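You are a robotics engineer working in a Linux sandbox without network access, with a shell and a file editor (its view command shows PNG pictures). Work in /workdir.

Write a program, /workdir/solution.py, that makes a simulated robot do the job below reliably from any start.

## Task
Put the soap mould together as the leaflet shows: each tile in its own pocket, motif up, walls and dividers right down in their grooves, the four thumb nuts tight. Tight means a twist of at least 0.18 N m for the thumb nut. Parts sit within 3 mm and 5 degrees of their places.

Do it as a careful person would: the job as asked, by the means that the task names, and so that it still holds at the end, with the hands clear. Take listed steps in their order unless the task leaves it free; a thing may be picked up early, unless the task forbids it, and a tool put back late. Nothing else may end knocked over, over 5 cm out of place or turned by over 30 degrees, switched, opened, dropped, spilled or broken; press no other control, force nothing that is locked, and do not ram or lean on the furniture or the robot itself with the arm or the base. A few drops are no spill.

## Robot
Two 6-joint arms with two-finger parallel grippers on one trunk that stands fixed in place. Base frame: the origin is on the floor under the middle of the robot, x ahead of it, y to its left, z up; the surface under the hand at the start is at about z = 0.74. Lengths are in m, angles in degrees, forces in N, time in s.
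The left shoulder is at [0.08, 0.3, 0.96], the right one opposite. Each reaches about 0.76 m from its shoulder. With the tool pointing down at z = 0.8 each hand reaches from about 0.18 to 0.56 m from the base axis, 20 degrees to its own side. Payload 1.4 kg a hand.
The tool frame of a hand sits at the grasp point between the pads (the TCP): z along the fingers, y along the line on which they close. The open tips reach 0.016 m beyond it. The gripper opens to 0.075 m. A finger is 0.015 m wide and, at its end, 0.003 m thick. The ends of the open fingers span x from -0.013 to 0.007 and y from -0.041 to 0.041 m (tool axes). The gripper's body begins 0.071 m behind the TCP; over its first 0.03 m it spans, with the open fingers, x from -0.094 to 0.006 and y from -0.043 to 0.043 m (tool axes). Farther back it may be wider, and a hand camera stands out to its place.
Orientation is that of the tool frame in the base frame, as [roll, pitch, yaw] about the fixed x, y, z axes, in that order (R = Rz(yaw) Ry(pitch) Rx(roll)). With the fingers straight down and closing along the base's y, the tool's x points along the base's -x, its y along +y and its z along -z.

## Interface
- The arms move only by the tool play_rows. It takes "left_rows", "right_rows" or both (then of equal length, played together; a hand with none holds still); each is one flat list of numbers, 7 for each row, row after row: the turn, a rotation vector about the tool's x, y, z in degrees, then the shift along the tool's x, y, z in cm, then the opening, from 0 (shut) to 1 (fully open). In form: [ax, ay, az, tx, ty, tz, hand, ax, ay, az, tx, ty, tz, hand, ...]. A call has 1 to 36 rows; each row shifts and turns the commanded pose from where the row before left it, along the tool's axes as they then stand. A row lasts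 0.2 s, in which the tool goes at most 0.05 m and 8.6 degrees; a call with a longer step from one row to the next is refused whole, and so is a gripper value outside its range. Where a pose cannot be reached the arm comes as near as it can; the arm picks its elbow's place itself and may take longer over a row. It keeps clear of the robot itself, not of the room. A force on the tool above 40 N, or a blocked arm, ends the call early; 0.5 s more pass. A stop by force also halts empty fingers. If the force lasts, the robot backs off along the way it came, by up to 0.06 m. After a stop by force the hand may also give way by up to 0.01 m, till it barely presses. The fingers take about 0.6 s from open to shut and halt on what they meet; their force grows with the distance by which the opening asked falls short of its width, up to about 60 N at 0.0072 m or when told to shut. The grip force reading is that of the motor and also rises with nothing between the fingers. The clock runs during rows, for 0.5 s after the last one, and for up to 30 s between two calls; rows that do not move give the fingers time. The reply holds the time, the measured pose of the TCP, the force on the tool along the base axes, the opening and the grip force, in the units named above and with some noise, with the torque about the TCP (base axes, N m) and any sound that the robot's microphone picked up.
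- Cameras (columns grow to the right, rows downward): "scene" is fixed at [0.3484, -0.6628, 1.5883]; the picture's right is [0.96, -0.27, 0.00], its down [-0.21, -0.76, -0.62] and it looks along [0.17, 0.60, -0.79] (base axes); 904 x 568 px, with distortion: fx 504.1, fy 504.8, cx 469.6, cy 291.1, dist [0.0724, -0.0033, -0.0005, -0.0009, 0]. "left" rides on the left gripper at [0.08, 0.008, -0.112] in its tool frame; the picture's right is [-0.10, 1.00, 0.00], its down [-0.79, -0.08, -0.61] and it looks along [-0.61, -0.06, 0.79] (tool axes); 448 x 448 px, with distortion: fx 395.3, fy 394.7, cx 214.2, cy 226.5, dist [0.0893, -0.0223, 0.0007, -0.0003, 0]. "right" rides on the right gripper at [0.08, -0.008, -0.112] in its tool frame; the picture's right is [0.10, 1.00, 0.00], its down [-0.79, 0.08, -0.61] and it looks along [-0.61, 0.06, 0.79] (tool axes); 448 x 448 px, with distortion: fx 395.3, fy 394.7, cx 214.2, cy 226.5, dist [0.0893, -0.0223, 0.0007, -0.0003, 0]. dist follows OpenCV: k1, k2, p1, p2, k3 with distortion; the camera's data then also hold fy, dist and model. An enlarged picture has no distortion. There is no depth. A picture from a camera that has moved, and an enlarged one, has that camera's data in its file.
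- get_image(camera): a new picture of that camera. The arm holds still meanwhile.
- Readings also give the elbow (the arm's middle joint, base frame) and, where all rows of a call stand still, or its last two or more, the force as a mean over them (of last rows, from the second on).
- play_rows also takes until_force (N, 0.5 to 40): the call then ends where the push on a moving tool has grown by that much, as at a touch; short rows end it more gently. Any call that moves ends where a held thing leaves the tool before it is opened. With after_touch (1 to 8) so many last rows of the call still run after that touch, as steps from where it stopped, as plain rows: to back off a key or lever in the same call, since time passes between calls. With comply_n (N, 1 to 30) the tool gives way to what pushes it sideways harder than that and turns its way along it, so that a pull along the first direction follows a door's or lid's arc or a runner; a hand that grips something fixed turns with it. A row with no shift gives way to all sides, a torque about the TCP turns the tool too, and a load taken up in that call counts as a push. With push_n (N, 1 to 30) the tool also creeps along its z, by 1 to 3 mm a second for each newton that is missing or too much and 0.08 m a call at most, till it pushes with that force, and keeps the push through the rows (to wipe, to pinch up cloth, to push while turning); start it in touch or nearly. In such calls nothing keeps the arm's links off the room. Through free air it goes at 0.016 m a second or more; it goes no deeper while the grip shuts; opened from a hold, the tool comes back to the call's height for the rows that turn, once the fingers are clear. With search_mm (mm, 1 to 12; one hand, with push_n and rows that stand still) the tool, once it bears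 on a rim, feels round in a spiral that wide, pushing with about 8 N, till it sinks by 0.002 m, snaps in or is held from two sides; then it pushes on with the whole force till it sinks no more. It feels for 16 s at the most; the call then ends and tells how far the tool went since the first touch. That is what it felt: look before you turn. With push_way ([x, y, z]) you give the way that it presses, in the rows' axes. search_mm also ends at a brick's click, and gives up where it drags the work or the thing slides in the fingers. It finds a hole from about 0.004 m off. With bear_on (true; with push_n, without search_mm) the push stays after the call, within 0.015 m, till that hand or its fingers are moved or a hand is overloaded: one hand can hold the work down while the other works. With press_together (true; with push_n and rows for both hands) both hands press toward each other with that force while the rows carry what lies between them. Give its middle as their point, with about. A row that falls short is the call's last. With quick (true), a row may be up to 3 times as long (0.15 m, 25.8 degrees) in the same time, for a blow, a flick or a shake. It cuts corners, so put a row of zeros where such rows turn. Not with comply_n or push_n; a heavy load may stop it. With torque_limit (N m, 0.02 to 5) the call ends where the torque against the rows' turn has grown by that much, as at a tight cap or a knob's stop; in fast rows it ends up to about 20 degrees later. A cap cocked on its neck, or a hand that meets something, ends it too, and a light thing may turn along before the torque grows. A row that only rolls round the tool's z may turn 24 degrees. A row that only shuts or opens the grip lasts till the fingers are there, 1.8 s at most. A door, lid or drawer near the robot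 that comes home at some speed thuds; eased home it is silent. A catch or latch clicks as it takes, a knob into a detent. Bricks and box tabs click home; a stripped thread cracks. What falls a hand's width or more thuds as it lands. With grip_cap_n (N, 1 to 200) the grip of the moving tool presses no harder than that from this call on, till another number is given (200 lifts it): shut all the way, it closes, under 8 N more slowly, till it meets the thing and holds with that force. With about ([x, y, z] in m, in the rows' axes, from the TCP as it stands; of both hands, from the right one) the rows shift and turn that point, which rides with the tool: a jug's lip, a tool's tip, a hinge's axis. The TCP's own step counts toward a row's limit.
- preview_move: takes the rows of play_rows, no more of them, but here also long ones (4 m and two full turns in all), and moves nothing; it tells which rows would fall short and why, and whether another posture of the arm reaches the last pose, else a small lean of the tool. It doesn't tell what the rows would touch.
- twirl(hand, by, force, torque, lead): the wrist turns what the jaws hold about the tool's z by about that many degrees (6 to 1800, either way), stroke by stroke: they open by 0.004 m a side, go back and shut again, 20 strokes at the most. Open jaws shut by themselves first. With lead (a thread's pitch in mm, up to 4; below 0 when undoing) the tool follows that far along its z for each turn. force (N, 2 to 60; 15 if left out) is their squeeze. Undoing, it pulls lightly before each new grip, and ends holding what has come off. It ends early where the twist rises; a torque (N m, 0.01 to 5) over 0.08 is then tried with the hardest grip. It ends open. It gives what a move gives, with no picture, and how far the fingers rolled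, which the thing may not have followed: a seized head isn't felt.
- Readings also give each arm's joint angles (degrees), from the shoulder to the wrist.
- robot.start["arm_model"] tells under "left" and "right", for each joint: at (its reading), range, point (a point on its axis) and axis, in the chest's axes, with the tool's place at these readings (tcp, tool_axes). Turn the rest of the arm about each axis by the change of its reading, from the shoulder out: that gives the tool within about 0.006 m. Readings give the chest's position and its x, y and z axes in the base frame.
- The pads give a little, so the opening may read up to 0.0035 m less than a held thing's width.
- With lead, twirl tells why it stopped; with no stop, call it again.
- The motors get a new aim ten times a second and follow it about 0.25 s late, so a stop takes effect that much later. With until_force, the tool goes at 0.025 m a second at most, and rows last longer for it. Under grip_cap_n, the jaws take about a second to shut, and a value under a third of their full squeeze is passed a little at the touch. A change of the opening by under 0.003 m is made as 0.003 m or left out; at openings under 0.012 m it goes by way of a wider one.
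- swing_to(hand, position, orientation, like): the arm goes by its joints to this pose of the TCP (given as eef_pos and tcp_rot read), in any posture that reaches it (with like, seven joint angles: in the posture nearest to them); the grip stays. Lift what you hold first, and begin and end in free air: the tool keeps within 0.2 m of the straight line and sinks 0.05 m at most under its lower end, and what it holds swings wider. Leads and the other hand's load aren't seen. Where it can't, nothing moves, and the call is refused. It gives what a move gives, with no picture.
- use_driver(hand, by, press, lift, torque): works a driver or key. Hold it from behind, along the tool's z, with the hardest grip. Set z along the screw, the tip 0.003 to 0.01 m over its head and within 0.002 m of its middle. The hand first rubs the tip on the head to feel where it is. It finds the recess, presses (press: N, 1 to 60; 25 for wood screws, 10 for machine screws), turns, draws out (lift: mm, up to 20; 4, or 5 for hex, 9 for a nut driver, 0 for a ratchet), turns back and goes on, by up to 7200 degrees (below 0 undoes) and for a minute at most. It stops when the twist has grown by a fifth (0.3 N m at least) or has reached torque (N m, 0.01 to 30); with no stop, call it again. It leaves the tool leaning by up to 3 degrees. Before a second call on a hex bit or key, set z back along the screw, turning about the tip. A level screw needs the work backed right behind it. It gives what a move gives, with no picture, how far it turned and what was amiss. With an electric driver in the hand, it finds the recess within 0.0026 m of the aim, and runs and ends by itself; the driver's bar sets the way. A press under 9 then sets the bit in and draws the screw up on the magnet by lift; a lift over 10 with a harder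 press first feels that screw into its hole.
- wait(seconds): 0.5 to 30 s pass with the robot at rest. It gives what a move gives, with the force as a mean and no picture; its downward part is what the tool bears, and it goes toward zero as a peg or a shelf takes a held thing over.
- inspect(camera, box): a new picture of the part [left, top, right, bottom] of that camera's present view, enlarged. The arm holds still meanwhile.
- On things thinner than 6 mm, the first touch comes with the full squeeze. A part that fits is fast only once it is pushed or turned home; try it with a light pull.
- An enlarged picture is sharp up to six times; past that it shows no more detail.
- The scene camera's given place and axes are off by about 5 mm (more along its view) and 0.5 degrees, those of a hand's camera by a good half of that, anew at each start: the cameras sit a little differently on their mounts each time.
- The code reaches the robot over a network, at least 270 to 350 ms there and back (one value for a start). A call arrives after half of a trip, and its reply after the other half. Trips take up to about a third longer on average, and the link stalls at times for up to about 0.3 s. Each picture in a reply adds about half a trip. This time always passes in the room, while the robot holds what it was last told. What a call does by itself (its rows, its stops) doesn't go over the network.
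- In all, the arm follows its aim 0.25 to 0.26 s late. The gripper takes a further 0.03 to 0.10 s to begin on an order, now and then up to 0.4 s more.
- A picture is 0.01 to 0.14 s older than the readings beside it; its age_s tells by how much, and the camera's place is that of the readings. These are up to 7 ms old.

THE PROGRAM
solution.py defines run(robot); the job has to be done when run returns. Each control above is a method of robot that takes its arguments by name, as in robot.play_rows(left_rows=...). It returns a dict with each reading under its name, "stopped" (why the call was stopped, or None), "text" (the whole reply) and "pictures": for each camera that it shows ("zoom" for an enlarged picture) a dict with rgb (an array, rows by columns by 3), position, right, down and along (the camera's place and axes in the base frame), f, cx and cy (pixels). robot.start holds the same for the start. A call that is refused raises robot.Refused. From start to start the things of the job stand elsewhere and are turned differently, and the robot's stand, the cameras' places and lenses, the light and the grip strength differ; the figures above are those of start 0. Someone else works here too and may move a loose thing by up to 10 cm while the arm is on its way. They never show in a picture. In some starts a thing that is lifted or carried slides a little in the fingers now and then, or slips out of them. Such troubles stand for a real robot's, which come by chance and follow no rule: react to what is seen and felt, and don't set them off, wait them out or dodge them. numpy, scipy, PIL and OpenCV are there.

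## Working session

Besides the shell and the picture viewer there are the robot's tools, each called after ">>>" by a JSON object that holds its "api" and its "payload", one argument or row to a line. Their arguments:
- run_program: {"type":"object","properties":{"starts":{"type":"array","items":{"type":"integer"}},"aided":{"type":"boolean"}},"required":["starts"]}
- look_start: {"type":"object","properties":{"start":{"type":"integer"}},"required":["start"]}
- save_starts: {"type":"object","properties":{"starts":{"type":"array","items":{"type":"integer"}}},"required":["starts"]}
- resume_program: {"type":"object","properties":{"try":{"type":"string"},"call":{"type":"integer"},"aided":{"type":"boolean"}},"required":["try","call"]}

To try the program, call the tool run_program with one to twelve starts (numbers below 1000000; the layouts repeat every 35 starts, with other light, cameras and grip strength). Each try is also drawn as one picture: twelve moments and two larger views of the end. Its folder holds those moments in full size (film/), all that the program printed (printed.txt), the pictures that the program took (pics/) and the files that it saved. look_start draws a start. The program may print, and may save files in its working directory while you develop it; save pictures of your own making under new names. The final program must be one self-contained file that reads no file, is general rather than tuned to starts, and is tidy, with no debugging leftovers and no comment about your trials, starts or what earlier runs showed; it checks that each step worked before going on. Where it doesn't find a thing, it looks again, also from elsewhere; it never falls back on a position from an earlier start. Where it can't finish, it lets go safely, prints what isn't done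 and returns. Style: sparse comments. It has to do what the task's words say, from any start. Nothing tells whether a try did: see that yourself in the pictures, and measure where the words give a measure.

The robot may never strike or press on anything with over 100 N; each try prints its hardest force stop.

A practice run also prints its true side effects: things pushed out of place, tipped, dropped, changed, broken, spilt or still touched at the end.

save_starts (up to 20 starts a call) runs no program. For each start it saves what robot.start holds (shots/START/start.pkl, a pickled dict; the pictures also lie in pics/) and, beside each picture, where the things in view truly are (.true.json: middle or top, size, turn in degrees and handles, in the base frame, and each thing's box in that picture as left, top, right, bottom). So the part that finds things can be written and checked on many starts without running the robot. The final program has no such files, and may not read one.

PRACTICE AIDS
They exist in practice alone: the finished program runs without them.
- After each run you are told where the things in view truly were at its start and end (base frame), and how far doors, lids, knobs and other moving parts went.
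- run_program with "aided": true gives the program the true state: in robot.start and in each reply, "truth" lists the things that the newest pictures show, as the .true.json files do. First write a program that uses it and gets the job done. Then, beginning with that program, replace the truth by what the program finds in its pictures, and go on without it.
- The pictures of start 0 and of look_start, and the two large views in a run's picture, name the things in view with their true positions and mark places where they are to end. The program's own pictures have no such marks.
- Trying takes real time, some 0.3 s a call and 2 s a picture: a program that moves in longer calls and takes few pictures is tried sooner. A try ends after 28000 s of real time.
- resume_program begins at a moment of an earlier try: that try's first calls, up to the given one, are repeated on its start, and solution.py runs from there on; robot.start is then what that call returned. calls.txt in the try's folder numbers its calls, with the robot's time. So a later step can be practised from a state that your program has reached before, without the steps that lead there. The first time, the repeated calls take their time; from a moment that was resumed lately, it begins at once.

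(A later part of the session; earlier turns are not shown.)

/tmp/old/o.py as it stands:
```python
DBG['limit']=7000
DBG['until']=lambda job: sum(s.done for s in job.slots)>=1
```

```bash
cd /workdir && wc -l src/*.py && cat dev/o.py dev/main.py
```

```text
   129 src/00_geometry.py
   190 src/10_shapes.py
   271 src/20_vision.py
   282 src/30_arm.py
   607 src/40_plan.py
   460 src/50_find.py
   359 src/60_job.py
   322 src/70_hands.py
   289 src/80_job.py
  2909 total
DBG['limit']=7000
# ======== dev main
import resource, sys, builtins
DBG['quiet']=('examine','find_mount')
def xy(T): return '(%.3f,%.3f,%.3f,%.0f)'%(T[0,3],T[1,3],T[2,3],yaw_of(T)/DEG)
def show(a):
    if isinstance(a,Arm): return a.name
    if isinstance(a,Thing): return a.name+xy(a.world)
    if isinstance(a,Slot): return 'slot '+a.name
    if isinstance(a,Plan): return f'{a.arm.name} {show(a.part)} cost {a.cost:.1f} lean {a.lean/DEG:.0f} tilt {np.arccos(-a.grasp[2,2])/DEG:.0f} at {a.grasp[0,3]*1e3:.0f} open {a.opening*1e3:.0f}'
    if isinstance(a,np.ndarray) and a.shape==(4,4): return xy(a)
    return ''
def logged(name):
    f=getattr(Job,name)
    def g(self,*a,**k):
        say('>',name,*map(show,a))
        try: return f(self,*a,**k)
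        except Trouble as e:
            if not hasattr(e,'told'): e.told=1; say('!! in',name,e)
            raise
    setattr(Job,name,g)
for _n in 'spot_base calibrate search pick put_down hand_over place tighten slide drag_base arrange recover lose return_rack bring stand_up scrutinise draw_near'.split(): logged(_n)
_misfit=Job.misfit
def misfit(self,part,where):
    m=_misfit(self,part,where); s='misfit %s'%tw(inverse(self.base.world@where)@part.world).round(1)
    if s!=DBG.get('last') and m[0]<0.03: say('  ',s,'xy %.1f z %.1f..%.1f'%tuple(np.array(m)*1e3))
    DBG['last']=s; return m
Job.misfit=misfit
_search=Job.search
def search(self,*a,**k):
    before=set(self.things); _search(self,*a,**k); say('  found',*[show(t) for t in self.things if t not in before],'LOST',[t.name for t in self.lost()])
Job.search=search
_advance=Job.advance
class Stop(BaseException): pass
def advance(self):
    checkpoint(self)
    if DBG.get('until') and DBG['until'](self) or time.time()-DBG['t0']>DBG.get('limit',1e9): raise Stop
    return _advance(self)
Job.advance=advance
def run(robot):
    robot=Tap(robot); job=resume(robot) or Job(robot)
    try: job.work()
    except Stop: say('stop')
    except Exception: traceback.print_exc(file=sys.stdout)
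    say('END',sum(s.done for s in job.slots),'done; MB',resource.getrusage(0).ru_maxrss//1024,'cpu %.0f'%time.process_time())
    print(' '*2100+'.')
def print(*a,**k):
    if len(a)==2 and isinstance(a[1],Exception) and not isinstance(a[1],Trouble): builtins.print('CRASH',traceback.format_exc())
    builtins.print(*a,**k)
_mistaken=mistaken
def mistaken(view,part,twin,others):
    v=[markings(view,Thing(twin.kind,part.T@shift(x*MM),parent=part.parent),others) for x in range(-9,10)]
    say('  kind check: own %.1f other %.1f at %d broadside %s'%(markings(view,part,others),max(v),np.argmax(v)-9,broadside(view,part)))
    return _mistaken(view,part,twin,others)
```

```bash
cd /workdir && cat src/30_arm.py
```

```text
# ---------------------------------------------------------------- the arms

LIMITS = np.array([(-148, 173), (-88, 118), (2, 175), (-88, 88), (2, 178), (-118, 118)]) * DEG
STRAIGHTEST, ELBOW_PLAY = 26 * DEG, 8.5 * DEG
SLACK = np.array([0.7, 0.6, 0.8, 1.2, 1.6, 1.5]) * DEG
WIDEST = 0.075


class Trouble(Exception):
    """A step did not work."""


def camera_pose(picture):
    return pose(np.c_[picture['right'], picture['down'], picture['along']], picture['position'])


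def hand_things(T, opening):
    return [Thing('hand', T)] + [Thing('finger', T @ np.diag([1, side, 1, 1]) @ shift(y=opening / 2)) for side in (1, -1)]


class Arm:
    """The readings' kinematics, and a calibrated copy of them that tells where the tool truly is."""

    def __init__(self, name):
        self.name, self.side = name, 1 if name == 'left' else -1
        s = self.side
        self.foot = np.array([0.06, 0.3 * s, 0.96])
        self.pivots = self.foot + [(0, 0, 0), (0.02, 0, 0), (0.02, 0, 0.264), (-0.04, 0, 0.509), (-0.04, 0, 0.583),
                                   (-0.04, 0, 0.583), (0.004, -0.1663 * s, 0.583)]
        self.axes = np.array([(0, 0, -s), (0, 1, 0), (0, 1, 0), (0, 1, 0), (-s, 0, 0), (0, 1, 0)], float)
        self.home = pose(np.array([(1, 0, 0), (0, 0, -s), (0, s, 0)]), self.pivots[6])
        self.screws = np.zeros((6, 4, 4))
        for screw, axis, pivot in zip(self.screws, self.axes, self.pivots):
            screw[:3, :3], screw[:3, 3] = np.cross(np.eye(3), axis), np.cross(pivot, axis)
        along = unit(np.array([-0.6092, -0.0596 * s, 0.7908]))
        right = unit(np.cross(along, UP))
        self.tool = Node(np.eye(4))
        self.camera = Node(pose(np.c_[right, np.cross(along, right), along], (0.08, 0.0078 * s, -0.112)), self.tool)
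        self.q = self.read = self.aim = self.aimed = self.opening = self.held = self.way = self.width = None
        self.asked, self.tries = WIDEST, 0
        self.forget()

    def forget(self):
        self.sightings, self.flaws, self.doubt, self.fix = [], np.zeros(48), np.eye(48), np.eye(4)
        self.links = self.flawed_links(self.flaws)

    def flawed_links(self, flaws):
        """Each link is a little out of shape, and each joint reads off."""
        twists = flaws[:42].reshape(7, 6) * np.vstack([spread(10, 0.4), [spread(0.8, 0.15)] * 5, spread(1.5, 0.3)])
        twists[:6, 3:] += self.axes * (flaws[42:] * (0.7, 0.7, 1, 3, 2, 2) * DEG)[:, None]
        twists[:2, 4] += np.array([-0.7, 0.8]) * DEG
        return [shift(*p) @ from_twist(x) @ shift(*-p) for p, x in zip(self.pivots, twists)]

    def forward(self, q, links=None):
        q = np.asarray(q)[..., None, None]
        T = np.eye(4)
        for i, screw in enumerate(self.screws):
            if links:
                T = T @ links[i]
            T = T @ (np.eye(4) + np.sin(q[..., i, :, :]) * screw + (1 - np.cos(q[..., i, :, :])) * screw @ screw)
        return (T @ links[6] if links else T) @ self.home

    def limbs(self, q):
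        T, parts = np.eye(4), []
        for kind, screw, angle in zip((None, 'upper arm', 'forearm', 'wrist'), self.screws, self.true_posture(q, self.links)):
            T = T @ (np.eye(4) + np.sin(angle) * screw + (1 - np.cos(angle)) * screw @ screw)
            parts += [Thing(kind, T @ shift(*self.foot))] if kind else []
        return parts

    def body(self):
        return self.limbs(self.q) + hand_things(self.tool.T, self.opening)

    def backward(self, T):
        x, z = T[..., :3, 0], T[..., :3, 2]
        wrist = T[..., :3, 3] - 0.1663 * z - 0.044 * x - self.foot
        out = unit(wrist * (1, 1, 0))
        dot = lambda a, b: (a * b).sum(-1)
        pitch = np.arctan2(dot(z, out), z[..., 2]) % (2 * np.pi)
        level = out * np.cos(pitch)[..., None] - UP * np.sin(pitch)[..., None]
        r, h = dot(wrist, out) - 0.02 - 0.074 * np.sin(pitch), wrist[..., 2] - 0.074 * np.cos(pitch)
        upper, fore = 0.264, np.hypot(0.06, 0.245)
        bend = np.arccos(np.clip((r * r + h * h - upper ** 2 - fore ** 2) / (2 * upper * fore), -1, 1))
        q2 = np.arctan2(r, h) - np.arctan2(fore * np.sin(bend), upper + fore * np.cos(bend))
        q3 = bend + np.arctan2(0.06, 0.245)
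        return np.stack([-self.side * np.arctan2(out[..., 1], out[..., 0]), q2, q3, pitch - q2 - q3,
                         np.arccos(np.clip(-self.side * dot(z, np.cross(UP, out)), -1, 1)),
                         -self.side * np.arctan2(dot(np.cross(level, x), z), dot(level, x))], -1)

    def true_posture(self, q, links):
        """The wrist sags, and the elbow is never farther from its reading than its play."""
        sagged, pitch = np.array(q), np.sum(q[..., 1:4], -1)
        sagged[..., 3] += 0.8 * DEG * np.sin(pitch)
        sagged[..., 4] -= 0.5 * DEG * np.cos(pitch) * np.cos(q[..., 4])
        true = self.backward(self.forward(sagged, links))
        excess = np.clip(true[..., 2], q[..., 2] - ELBOW_PLAY, q[..., 2] + ELBOW_PLAY) - true[..., 2]
        return true + excess[..., None] * (0, -0.49, 1, -0.51, 0, 0)

    def truly(self, q):
        return self.fix @ self.forward(self.true_posture(q, self.links))

    def solve(self, T):
        """The joint readings at which the tool truly has this pose (or these poses)."""
        q = true = self.backward(inverse(self.fix) @ np.asarray(T))
        for _ in range(5):
            q = q + wrap(true - self.true_posture(q, self.links))
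        q[..., 2] = np.where(true[..., 2] < STRAIGHTEST - ELBOW_PLAY, 0, q[..., 2])
        return q

    def ease(self, q):
        """How far the posture is from the nearest joint limit and from the stretched arm."""
        return np.minimum(np.minimum(q - LIMITS[:, 0], LIMITS[:, 1] - q).min(-1) - 2 * DEG, q[..., 2] - STRAIGHTEST)

    def first_reached(self, poses):
        return poses[np.minimum(self.ease(self.solve(poses)), -3 * DEG).argmax()]

    def pivoted(self):
        """How far the part in the hand has turned between the pads."""
        return gap(self.held.T @ self.way.grasp, np.eye(4))[1]

    def take(self, read):
        self.read = read
        self.tool.T = self.truly(self.q) @ inverse(self.forward(self.q)) @ read

    def keep_fix(self):
        """Keeps what a fit has made of the tool's pose as a correction for the moves nearby."""
        fitted = self.tool.T
        self.fix = np.eye(4)
        self.take(self.read)
        self.fix, self.tool.T = fitted @ inverse(self.tool.T), fitted

    def linearise(self, q):
        """The camera's pose, and how it changes with the flaws."""
        C = self.forward(self.true_posture(q, self.links)) @ self.camera.T
        back = inverse(C)
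        D = np.array([back @ self.forward(self.true_posture(q, self.flawed_links(self.flaws + step))) @ self.camera.T
                      for step in 1e-3 * np.eye(48)])
        return C, np.moveaxis(np.concatenate([D[..., :3, 3], D[..., (2, 0, 1), (1, 2, 0)]], -1), 0, -1) / 1e-3

    def camera_doubt(self, q):
        J = self.linearise(q)[1]
        return J @ self.doubt @ np.swapaxes(J, -1, -2) + np.diag(spread(0.8, 0.15) ** 2)

    def learn(self, camera, covariance):
        """Takes the camera's fitted pose as a sighting."""
        seen = camera @ inverse(self.read @ self.camera.T) @ self.forward(self.q) @ self.camera.T
        self.sightings.append((self.q, seen, inverse(np.linalg.cholesky(covariance + np.diag(spread(0.6, 0.12) ** 2)))))
        self.fit_flaws(np.eye(4))

    def fit_flaws(self, move):
        """Fits the flaws to all sightings, once these are moved like this."""
        self.sightings = [(q, move @ seen, whiten) for q, seen, whiten in self.sightings]
        qs, seen, whiten = map(np.array, zip(*self.sightings))
        for _ in range(2):
            C, J = self.linearise(qs)
            r = np.einsum('nij,nj->ni', whiten, [to_twist(D) for D in inverse(C) @ seen])
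            w = 1 / np.sqrt(1 + (r * r).mean(1) / 9) if _ else np.ones(len(r))
            J, r = (w[:, None, None] * whiten @ J).reshape(-1, 48), (w[:, None] * r).ravel()
            self.doubt = inverse(J.T @ J + np.eye(48))
            self.flaws = self.flaws + self.doubt @ (J.T @ r - self.flaws)
            self.links = self.flawed_links(self.flaws)
        self.take(self.read)


class Rig:
    """Talks to the robot."""

    def __init__(self, robot):
        self.robot = robot
        self.left, self.right = self.arms = Arm('left'), Arm('right')
        self.scene = Node(camera_pose(robot.start['pictures']['scene']))
        self.update(robot.start)
        for arm in self.arms:
            arm.aimed = arm.read

    def other(self, arm):
        return self.arms[arm is self.left]

    def update(self, reply):
        self.reply = reply
        for arm in self.arms:
            roll, pitch, yaw = np.array(reply[arm.name + '_tcp_rot']) * DEG
            arm.q = np.delete(reply[arm.name + '_joint angles'], 2) * DEG
            arm.take(pose(turn((0, 0, yaw)) @ turn((0, pitch, 0)) @ turn((roll, 0, 0)), reply[arm.name + '_eef_pos']))
            arm.opening = reply[arm.name + '_opening']
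            arm.aim = arm.read
        return reply

    def play(self, paths, onward=False, **options):
        """Plays paths of poses, given as the readings would have them, and tells why they were stopped, if so.

        A path makes up for the error that the last one left, unless it goes onward from where that one aimed."""
        for arm in paths if onward else ():
            arm.aim = arm.aimed
        paths = {arm: line(arm.aim, path[0], 0.04, 8 * DEG) + list(path[1:]) for arm, path in paths.items()}
        count = max(map(len, paths.values()))
        for first in range(0, count, 36):
            rows, aims = {}, {}
            for arm, path in paths.items():
                poses = [arm.aim] + [path[min(i, len(path) - 1)] for i in range(first, min(first + 36, count))]
                steps = np.array([to_twist(inverse(a) @ b) for a, b in zip(poses, poses[1:])])
                table = np.c_[steps[:, 3:] / DEG, steps[:, :3] * 100, np.full(len(steps), arm.asked / WIDEST)]
                rows[arm.name + '_rows'], aims[arm] = np.round(table, 5).ravel().tolist(), poses[-1]
            stopped = self.update(self.robot.play_rows(**rows, **options))['stopped']
            if 'meet the other arm' in self.reply['text']:
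                raise Trouble("the arms are in each other's way")
            for arm, aim in aims.items():
                arm.aimed = arm.read if stopped else aim
            for arm in self.arms:
                if arm.held and arm.opening < 0.6 * arm.width:
                    raise Trouble(f'the {arm.held.name} slipped out of the fingers')
            if stopped:
                return stopped
            for arm in aims if first + 36 < count else ():
                arm.aim = arm.aimed

    def rows_through(self, arm, postures, step):
        """Poses for a way through these postures, straight in the joints' space."""
        path, last = [], arm.q
        for q in postures:
            fine = arm.forward(np.linspace(last, q, 9))
            lengths = [max(np.array(gap(a, b)) / (step, step * 7.5 * DEG / 0.04)) for a, b in zip(fine, fine[1:])]
            path += list(arm.forward(np.linspace(last, q, int(8 * max(lengths)) + 2)[1:]))
            last = q
        return path

    def rows_along(self, arm, poses, step):
        """Poses for a way that is truly straight between these poses."""
        path = [arm.tool.T]
        for T in poses:
            path += line(path[-1], T, step)
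        return self.reachable(arm, path[1:])

    def reachable(self, arm, poses):
        """True poses as the readings would have them."""
        postures = arm.solve(poses)
        if arm.ease(postures).min() < -6 * DEG:
            raise Trouble(f'the {arm.name} arm cannot reach there')
        return list(arm.forward(postures))

    def follow(self, paths, **options):
        stopped = self.play(paths, **options)
        if stopped:
            raise Trouble(stopped)

    def move(self, arm, *poses, step=0.02, **options):
        self.follow({arm: self.rows_along(arm, poses, step)}, **options)

    def settle(self, arm, T, within=0.7 * MM, lever=0.05, tries=3):
        """Corrects the tool's pose till it is that near, for points as far from it as the lever."""
        for _ in range(tries):
            offset, angle = gap(arm.tool.T, T)
            if np.hypot(offset, angle * lever) < within:
                break
            self.move(arm, T)

    def way_in(self, arm, T):
        """Poses that lead up and come down to this one from the same side in every joint, so that friction and play act alike."""
        q, above = arm.solve([T, raised(T, 0.01)])
        way = (above - q) * (0, 1, 1, 1, 0, 0)
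        way = np.where(way < 0, -1, 1) * np.clip(abs(way), SLACK, 4 * DEG)
        clear = [raised(arm.aim, T[2, 3] - arm.tool.T[2, 3] + 0.004)] * int(arm.tool.T[2, 3] < T[2, 3])
        return clear + line(clear[0] if clear else arm.aim, arm.forward(q + way), 0.02) + list(arm.forward(q + np.outer((1, 0.5, 0), way)))

    def trim(self, arm, share, touching):
        """Lets the next move make up for only a share of the last one's error and, after a touch, hardly press any harder."""
        arm.aim = between(arm.aimed, arm.read, share)
        arm.aim[2, 3] = min(arm.read[2, 3], arm.aimed[2, 3] + (0.001 if touching else np.inf))

    def grip(self, widths, **options):
        for arm, width in widths.items():
            arm.asked = float(np.clip(width, 0, WIDEST))
        self.play({arm: [arm.aimed] * (3 if arm.asked == 0 else 1) for arm in widths}, onward=True, **options)

    def picture(self, camera, box=None):
        if box is None:
            return self.robot.get_image(camera=camera)['pictures'][camera]
        return self.robot.inspect(camera=camera, box=[int(round(b)) for b in box])['pictures']['zoom']

    def look(self, arm, box=None):
        return View(self.picture(arm.name, box), arm.camera, self.other(arm).body()).mask_gripper(arm.opening)
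```

```bash
cd /workdir && cat src/60_job.py
```

```text
# ---------------------------------------------------------------- what is known of the table, and how the hands look at it

def bump(point, width):
    return np.exp(-0.5 * ((CELLS[:, :2] - point[:2]) ** 2).sum(1) / width ** 2)


def resting(outwards):
    return np.array([-outwards, 10, 94, 76, 90, -2 * max(outwards - 40, 0)]) * DEG


class Lookout:
    def __init__(self, robot):
        self.rig = Rig(robot)
        self.steps = leaflet()
        self.slots = sum(self.steps, [])
        self.base, self.rack = Thing('base', np.eye(4)), Thing('rack', np.eye(4))
        self.parts = [Thing(slot.kind, np.eye(4), slot.name) for slot in self.slots]
        self.things = []
        self.alarm = self.outline = self.rack_home = self.arranged = None

    def around(self, *but):
        return [t for t in self.things if t not in but]

    def riders(self, thing):
        return [t for t in self.parts if t.parent is thing]

    def loose(self):
        return [t for t in self.parts if t in self.things and t.parent in (None, self.rack)]

    def lost(self):
        return [t for t in (self.base, self.rack, *self.parts) if t not in self.things and t.parent is None]

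    def due(self):
        return next((left for step in self.steps if (left := [slot for slot in step if not slot.done])), [])

    def lose(self, thing):
        for part in [thing] + self.riders(thing) * (thing is self.rack):
            part.attach(None)
            self.things = self.around(part, *self.riders(part) * (part is self.base))
        self.alarm = thing.world[:3, 3]

    def obstacles(self, arm):
        return self.around(arm.held) + self.rig.other(arm).body()

    def swing(self, arm, T, opening=None):
        goal = arm.solve(T) if np.ndim(T) == 2 else T
        if arm.ease(goal) < -6 * DEG:
            raise Trouble(f'the {arm.name} arm cannot reach there')
        if opening is not None and not arm.held:
            arm.asked = opening
        things = self.obstacles(arm)
        way = low_road(arm, goal, things, self.outline) if arm.held and arm.held.kind == 'nut' else []
        way += route(arm, way[-1] if way else arm.q, goal, things) or [goal]
        self.rig.follow({arm: self.rig.rows_through(arm, way, 0.028 if arm.held else 0.04)})
        arm.fix = np.eye(4)
        arm.take(arm.read)

    def park(self, arm, outwards=40):
        if abs(arm.q - resting(outwards)).max() > 5 * DEG:
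            self.swing(arm, resting(outwards))

    def use(self, arm):
        self.park(self.rig.other(arm))

    def find_mount(self, arm):
        """Finds how the camera sits on the hand from the open fingers in its picture."""
        self.rig.grip({arm: WIDEST})
        fingers = Thing('fingers', np.eye(4), parent=arm.tool)
        fit = Fit([View(self.rig.picture(arm.name), arm.camera)], [fingers], {arm.camera: spread(3, 0.25)}, spacing=3)
        if fit.search(count=6000).search(count=300).refine().support()[0] < 0.55:
            fit.undo()

    def spot_base(self):
        """Finds the base in the scene camera's picture, moving the arms if they hide it."""
        rig, best = self.rig, (0, None)
        wide = View(rig.robot.start['pictures']['scene'], rig.scene)
        uv = wide.project(grid((0.3, 0.8), (-0.25, 0.25), (TABLE, TABLE), step=0.5))
        half = min(max(np.ptp(uv, axis=0) / wide.size), 1) * wide.size / 2
        middle = np.clip(uv.mean(0), half, wide.size - half)
        arm, points = rig.arms[int(rig.scene.T[1, 3] < 0)], grid((0.32, 0.68), (-0.17, 0.17), (TABLE, TABLE), step=0.04)
        seen = lambda q: in_sight(rig.scene.T[:3, 3], points, arm.limbs(q) + hand_things(arm.truly(q), WIDEST)).mean()
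        self.use(arm)
        for outwards in sorted((40, 60, 80, 15, -10, -40), key=lambda a: abs(a - 40) / 400 - seen(resting(a))):
            self.park(arm, outwards)
            picture = rig.picture('scene', np.r_[middle - half, middle + half])
            view = View(picture, Node(camera_pose(picture)), rig.left.body() + rig.right.body(), spread((3, 3, 12), 0.3))
            value = find_base([view], self.base, [], []) * len(showing(view, surface(self.base), [])) / 24
            best = max(best, (value, self.base.T), key=lambda option: option[0])
            if value > 0.75:
                break
        if best[0] < 0.4:
            raise Trouble('the base is nowhere to be seen')
        self.base.T, self.things = best[1], [self.base]

    def calibrate(self, arm):
        """Learns where the hand truly is from pictures of the base, and gives those pictures."""
        self.use(arm)
        arm.forget()
        postures = overlooks(arm, apply(self.base.world, grid((-0.04, 0.04), (-0.04, 0.04), (0.02, 0.02), step=0.02)), (0.22, 0.44))[:150]
        views = []
        for _ in range(min(16, len(postures))):
            if len(views) < 2:
                worth = 0.1 * RNG.random(len(postures)) - (arm.truly(postures) @ arm.camera.T)[:, 2, 2]
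            else:
                worth = np.linalg.slogdet(arm.camera_doubt(postures))[1] - 0.3 * abs(postures - arm.q).max(1)
            self.swing(arm, postures[worth.argmax()], WIDEST)
            postures = np.delete(postures, worth.argmax(), 0)
            view = self.rig.look(arm).frozen()
            fit = Fit([view], [self.base], {view.camera: np.linalg.cholesky(arm.camera_doubt(arm.q))})
            support, points = fit.search(count=20000 if len(views) < 3 else 4000).search(count=300).refine().support()
            if support > 0.68 and points > 60:
                arm.learn(view.camera.T, fit.error(view.camera))
                views.append(view)
            if len(views) == 6:
                break
        if len(views) < 4:
            raise Trouble(f'the {arm.name} camera does not make out the base')
        return views

    def prepare(self):
        for arm in self.rig.arms:
            self.find_mount(arm)
        self.spot_base()
        for arm in self.rig.arms:
            views = self.calibrate(arm)
        orient(views, self.base, on_table(0.3, 0.1), [], 2)
        # A shift that both arms seem to have is mostly the scene camera's error about the base.
        common = lambda: np.mean([apply(arm.links[0], arm.foot) - arm.foot for arm in self.rig.arms], 0)[:2]
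        move = shift(*-0.9 * common())
        self.base.T = move @ self.base.T
        for arm in self.rig.arms:
            arm.fit_flaws(move)
        DECK.T = shift(*common(), TABLE)
        self.search()
        self.outline, self.rack_home = border(self.things), self.rack.T if self.rack in self.things else None

    def scan(self, wanted, count):
        """Pictures from the free hands of the cells that are most wanted; lowers the want for those seen."""
        pool, rows = [], []
        for arm in [arm for arm in self.rig.arms if not arm.held]:
            weight = wanted * np.clip(0.6 + 5 * arm.side * CELLS[:, 1], 0.01, 1)
            postures = overlooks(arm, RNG.choice(CELLS, 500, p=weight / weight.sum()), (0.25, 0.5))[:400]
            pool += [(arm, q, C[:3, 3]) for q, C in zip(postures, arm.truly(postures) @ arm.camera.T)]
            rows.append(coverage(arm.truly(postures) @ arm.camera.T))
        seen, eyes, chosen, views = np.vstack(rows), np.array([eye for *_, eye in pool]), [], []
        for _ in range(count if pool else 0):
            best = (seen @ wanted).argmax()
            chosen.append(pool[best])
            wanted *= 1 - 0.7 * seen[best]
            seen[np.linalg.norm(eyes - eyes[best], axis=1) < 0.06] *= 0.5
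        for arm, q, _ in sorted(chosen, key=lambda c: (c[0].side, c[1][0])):
            self.use(arm)
            self.swing(arm, q, WIDEST)
            views.append(self.rig.look(arm).frozen())
        return views

    def review(self, views):
        """Gives up the things that these views should show and do not; tells whether there were any."""
        count = len(self.things)
        for thing in [t for t in self.things if t.parent is None]:
            others = self.around(thing, *self.riders(thing))
            clear = [v for v in views if len(showing(v, surface(thing), others)) >= 18 and gap(v.camera.world, thing.world)[0] < 0.62]
            if clear and thing in self.things:
                before = thing.T
                value = examine(clear, thing, sliding(thing, 3, 2), others, self.riders(thing))
                if value < {'base': 0.44, 'rack': 0.5, 'nut': 0.56}.get(thing.kind, 0.62):
                    thing.T = before
                    if value < 0.4 or thing.kind != 'nut' or shade(clear, surface(thing), 'nut', others) < 0.25:
                        self.lose(thing)
        return len(self.things) < count

    def identify(self, tile, views):
        """Shares out the colours that are not yet in the mould among the tiles, by what each has shown so far."""
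        tile.tint = tile.tint + tint(views, tile, self.things)
        tiles = [t for t in self.parts if t.kind == 'tile' and t.parent is not self.base]
        votes = [dict(zip(HUES, np.log(np.full(len(HUES), 30) + t.tint * (t in self.things)))) for t in tiles]
        orders = itertools.permutations(t.name for t in tiles)
        for t, name in zip(tiles, max(orders, key=lambda order: sum(vote[name] for vote, name in zip(votes, order)))):
            t.name = name

    def recognise(self, views, fallen, least):
        """Looks for the lost things in these views; gives the places of those that fewer than the least number show."""
        base, rack, before, doubtful = self.base, self.rack, self.base.T, []
        dividers = lambda: [t for t in self.lost() if 'divider' in t.kind]
        if base in self.lost() and find_base(views, base, self.riders(base), self.things, 0.25) > (0.5 if self.riders(base) else 0.68):
            self.things += [base] + self.riders(base)
            self.things = self.around(*[t for t in self.loose() if t.fallen and t.parent is None and not possible(t, self.around(t))])
        else:
            base.T = before
        if rack in self.lost():
            self.things += find_rack(views, rack, dividers(), self.things, int(fallen))
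        for y in RACK_SLOTS if fallen and rack in self.things else ():
            for part in dividers():
                self.things += [part] * find_at(views, part, rack.world @ shift(y=y, z=0.006), 1.5 * SLOT_PLAY, self.things)
        for slot in [slot for slot in self.due() if fallen and not slot.part and base in self.things]:
            for part in [t for t in self.lost() if t.name == slot.name][:1]:
                self.things += [part] * find_at(views, part, base.world @ slot.poses[0], spread((1, 1, 3), 0.7), self.things)
        wanted = [t for t in self.lost() if t not in (base, rack, *dividers() * (least > 1 and rack in self.lost()))]
        for thing in detect(views, wanted, self.things, self.outline, fallen):
            if sum(len(showing(v, surface(thing), self.things)) >= 8 for v in views) < least:
                doubtful.append(thing.world[:3, 3])
            else:
                self.things.append(thing)
                thing.fallen = fallen
                if thing.kind == 'tile':
                    thing.tint = 0
                    self.identify(thing, views)
        for part in self.loose():
            if 'divider' in part.kind and part.world[2, 2] > 0.98 and rack in self.things and gap(part.world, rack.world)[0] < 0.06:
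                part.attach(rack)
        return doubtful

    def search(self):
        """Looks over the table, first round the spot where something happened, till everything is found."""
        spot, views = self.alarm, []
        wanted = np.ones(len(CELLS)) if spot is None else bump(spot, 0.08)
        for turn_, count in enumerate((12, 3, 3, 4, 4) if spot is None else (3, 3, 4, 6, 6)):
            views = (views + self.scan(wanted, count))[-20:]
            doubtful = self.recognise(views, spot is not None or turn_ > 2, 2 if turn_ < 3 else 1)
            if spot is not None and self.review(views[-count:]):
                doubtful = self.recognise(views, True, 2 if turn_ < 3 else 1)
            self.alarm = None
            if not self.lost():
                return
            near_deck = bump(np.array([0.26, 0]), 0.13) * any(t.kind == 'nut' for t in self.lost())
            wanted = wanted / wanted.max() * (1 + 4 * near_deck) + sum(bump(point, 0.05) for point in doubtful)
            wanted += 0 if spot is None else 0.5 * bump(self.lost()[0].world[:3, 3], 0.12 + 0.1 * turn_)

    def close_views(self, part, count=3):
        """Enlarged pictures of a small part from different sides."""
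        points, others, pool, views = surface(part), self.around(part), [], []
        for arm in self.rig.arms:
            postures = overlooks(arm, points, (0.22, 0.42))[:150]
            pool += [(arm, q, C[:3, 3]) for q, C in zip(postures, arm.truly(postures) @ arm.camera.T)]
        ways = np.array([eye - points.mean(0) for *_, eye in pool]).reshape(-1, 3)
        worth = [in_sight(eye, points - UP * 0.008, others).mean() for *_, eye in pool] - 2 * np.linalg.norm(ways, axis=1) - 0.7 * unit(ways)[:, 2]
        for _ in range(count if pool else 0):
            i = worth.argmax()
            arm, q, _ = pool[i]
            worth += 0.2 * np.array([a is arm for a, *_ in pool]) - 0.5 * np.exp(-4 * ((unit(ways) - unit(ways[i])) ** 2).sum(1))
            self.use(arm)
            self.swing(arm, q, WIDEST)
            whole = self.rig.look(arm)
            half = min(whole.f[0] * 0.07 / np.linalg.norm(ways[i]), 200)
            middle = np.clip(whole.project(points.mean(0)), half, whole.size - half)
            views.append(self.rig.look(arm, np.r_[middle - half, middle + half]).frozen())
        return views

    def scrutinise(self, nut):
        """Finds out which way up a nut has fallen."""
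        nut.fallen = False
        if tumble(self.close_views(nut), nut, self.around(nut), True) < 0.42:
            self.lose(nut)
            raise Trouble('the nut is not where it seemed to be')

    def sight(self, arm, thing, reach=5):
        """Fits a thing and its neighbours to a new picture from this hand."""
        F, size = stance(thing)
        near = [t for t in self.things if t.parent is None]
        near = [t for t, room in zip(near, gaps(size, np.array([planar(F)[0]]), planar(F)[1], near)) if room < 0.07]
        main = thing.chain()[-1]
        priors = {t: sliding(t, reach, 0.6 * reach) if t is main else sliding(t, 3, 1.5) for t in near}
        priors.update({t: SLOT_PLAY for t in self.riders(self.rack) if self.rack in near})
        priors[arm.tool] = spread(1.5, 0.3)
        view = self.rig.look(arm)
        fit = Fit([view], near + [r for t in near for r in self.riders(t)], priors, self.things)
        fit.search([main, arm.tool], [main] + self.riders(main))
        for t in priors:
            if t not in (main, arm.tool):
                fit.search([t], [t] + self.riders(t), 500)
        fit.refine()
        if reach > 2 and thing is main and shift_along([view], thing, self.things):
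            return self.sight(arm, thing, 2)
        support, points = fit.support(thing, *self.riders(thing) * (thing is self.base))
        gone = [t for t in near if fit.support(t, *self.riders(t))[0] < 0.25 and len(showing(view, surface(t), self.around(t))) > 15
                and shade([view], surface(t), t.kind, self.around(t)) < 0.15]
        glaring = 'divider' in thing.kind and shade([view], surface(thing), thing.kind, self.around(thing)) > 0.35
        gone += [thing] * int(support < (0.3 if glaring else 0.45 if thing.kind == 'nut' else 0.55) or points < 12)
        if gone:
            fit.undo()
            for t in gone:
                self.lose(t)
            raise Trouble(f'the {gone[-1].name} is not where it was')
        arm.keep_fix()
        if thing.kind == 'tile':
            self.identify(thing, [view])
        elif turn_round(view, thing, self.things):
            raise Trouble(f'the {thing.name} lies the other way round')

    def observe(self, arm, goal, part):
        """Brings this hand's camera to where it sees the ends of the part go into their places."""
        length, _, height = part.shape.size
        entry = ENTRY[part.kind]
        points = apply(goal, grid((-length / 2, length / 2), (0, 0), (max(entry, height) + 0.002, entry + height), step=length / 6))
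        postures, ways = viewpoints(arm, points.mean(0), (max(0.2, 0.06 + 0.85 * length), 0.55), (15, 62), 7000)
        cameras = arm.truly(postures) @ arm.camera.T
        facing = abs(ways @ goal[:3, 1]) if part.kind != 'nut' else np.hypot(*ways.T[:2])
        worth = facing - 0.8 * np.linalg.norm(cameras[:, :3, 3] - points.mean(0), axis=1) - 0.05 * abs(postures - arm.q).max(1)
        worth[arm.truly(postures)[:, 0, 3] > 0.62] = -np.inf
        things, cloud, best = self.obstacles(arm), hand_points(WIDEST), (-np.inf, None)
        hand = self.rig.other(arm).body()
        things += [Thing(t.kind, raised(t.world, rise)) for rise in (0.03, -entry - 0.012) for t in hand]
        for i in np.argsort(-worth[:900]):
            if worth[i] <= best[0]:
                break
            X = apply(inverse(cameras[i]), points)
            uv = X[:, :2] / X[:, 2:]
            seen = (abs(uv[:, 0]) < 0.5) & (uv[:, 1] > -0.54) & (uv[:, 1] < 0.1) & in_sight(cameras[i, :3, 3], points, hand)
            value = worth[i] + 2 * (seen.mean() - 1)
            if value > best[0] and clearance(arm.truly(postures[i]), cloud, things, 0.03) >= 0.025:
                if all(apart(arm.limbs(q)[1:], things[-len(hand):] + hand) > 0.03 for q in np.linspace(postures[i], arm.q, 4)[:3]):
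                    best = value, postures[i]
        if best[1] is not None:
            self.swing(arm, best[1], WIDEST)
        return best[1] is not None

    def watch(self, arms, part, doubt, mould=True):
        """Fits a part in the hand or just let go, and the mould under it, to new pictures from these hands, and gives those."""
        views = [self.rig.look(arm) for arm in arms]
        mould = [self.base] + [t for t in self.riders(self.base) if t is not part] if mould else []
        held, size = part.parent is arms[0].tool, part.shape.size
        tilts = np.minimum(0.004 / np.maximum(size[1::-1], 0.02) / DEG, 5) * (1 if size[2] < size[1] else (0.05, 1.5))
        for k in (doubt, 3, 2):
            before = part.T
            if k == 2 and not shift_along(views, part, self.things):
                break
            astray = k > 1 and bool(mould)
            tools = [arm.tool for arm in arms if mould or arm is not arms[0]]
            priors = {t: on_table(0.35 * doubt, 0.1 * doubt) for t in mould if t.kind != 'tile'}
            priors.update({tool: spread(10, 0.6) if astray else spread(1.5 * doubt, 0.3 * doubt) for tool in tools})
            priors.update({self.base: on_table(3 * k, 1.2 * k)} if mould else {})
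            priors[part] = pinched(part, k * k + k) if held else spread((1, 1, 3), (*tilts, 0.5))
            fit = Fit(views, [part] + mould, priors, self.things, spacing=4)
            if mould:
                fit.search([self.base] + tools * (not astray), mould, 4000)
            for tool in tools * astray:
                fit.search([tool], mould, 20000).search([tool], mould, 300)
            fit.search([part] + tools * (not mould), [part], 3000).refine()
            support, points = fit.support(part)
            part_seen = support >= (0.33 if part.kind == 'nut' else 0.48) or points < 15
            mould_seen = not mould or all(support >= 0.47 or points < 60 for support, points in (fit.support(*mould, view=v) for v in views))
            if part_seen and mould_seen:
                for arm in arms:
                    arm.keep_fix()
                if held and part.kind == 'tile':
                    self.identify(part, views)
                return views
            fit.undo()
            part.T = before
        missing = part if mould_seen else self.base
        if missing is self.base or not held:
            self.lose(missing)
        raise Trouble(f'the {missing.name} is not where it should be')


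def pinched(part, k):
    """A prior for a part that may have slid and turned between the pads."""
    return np.kron(np.eye(2), part.T[:3, :3].T) * spread((2 * k, 0.3, 1.3 * k), (0.2, 2 * k, 0.2))
```

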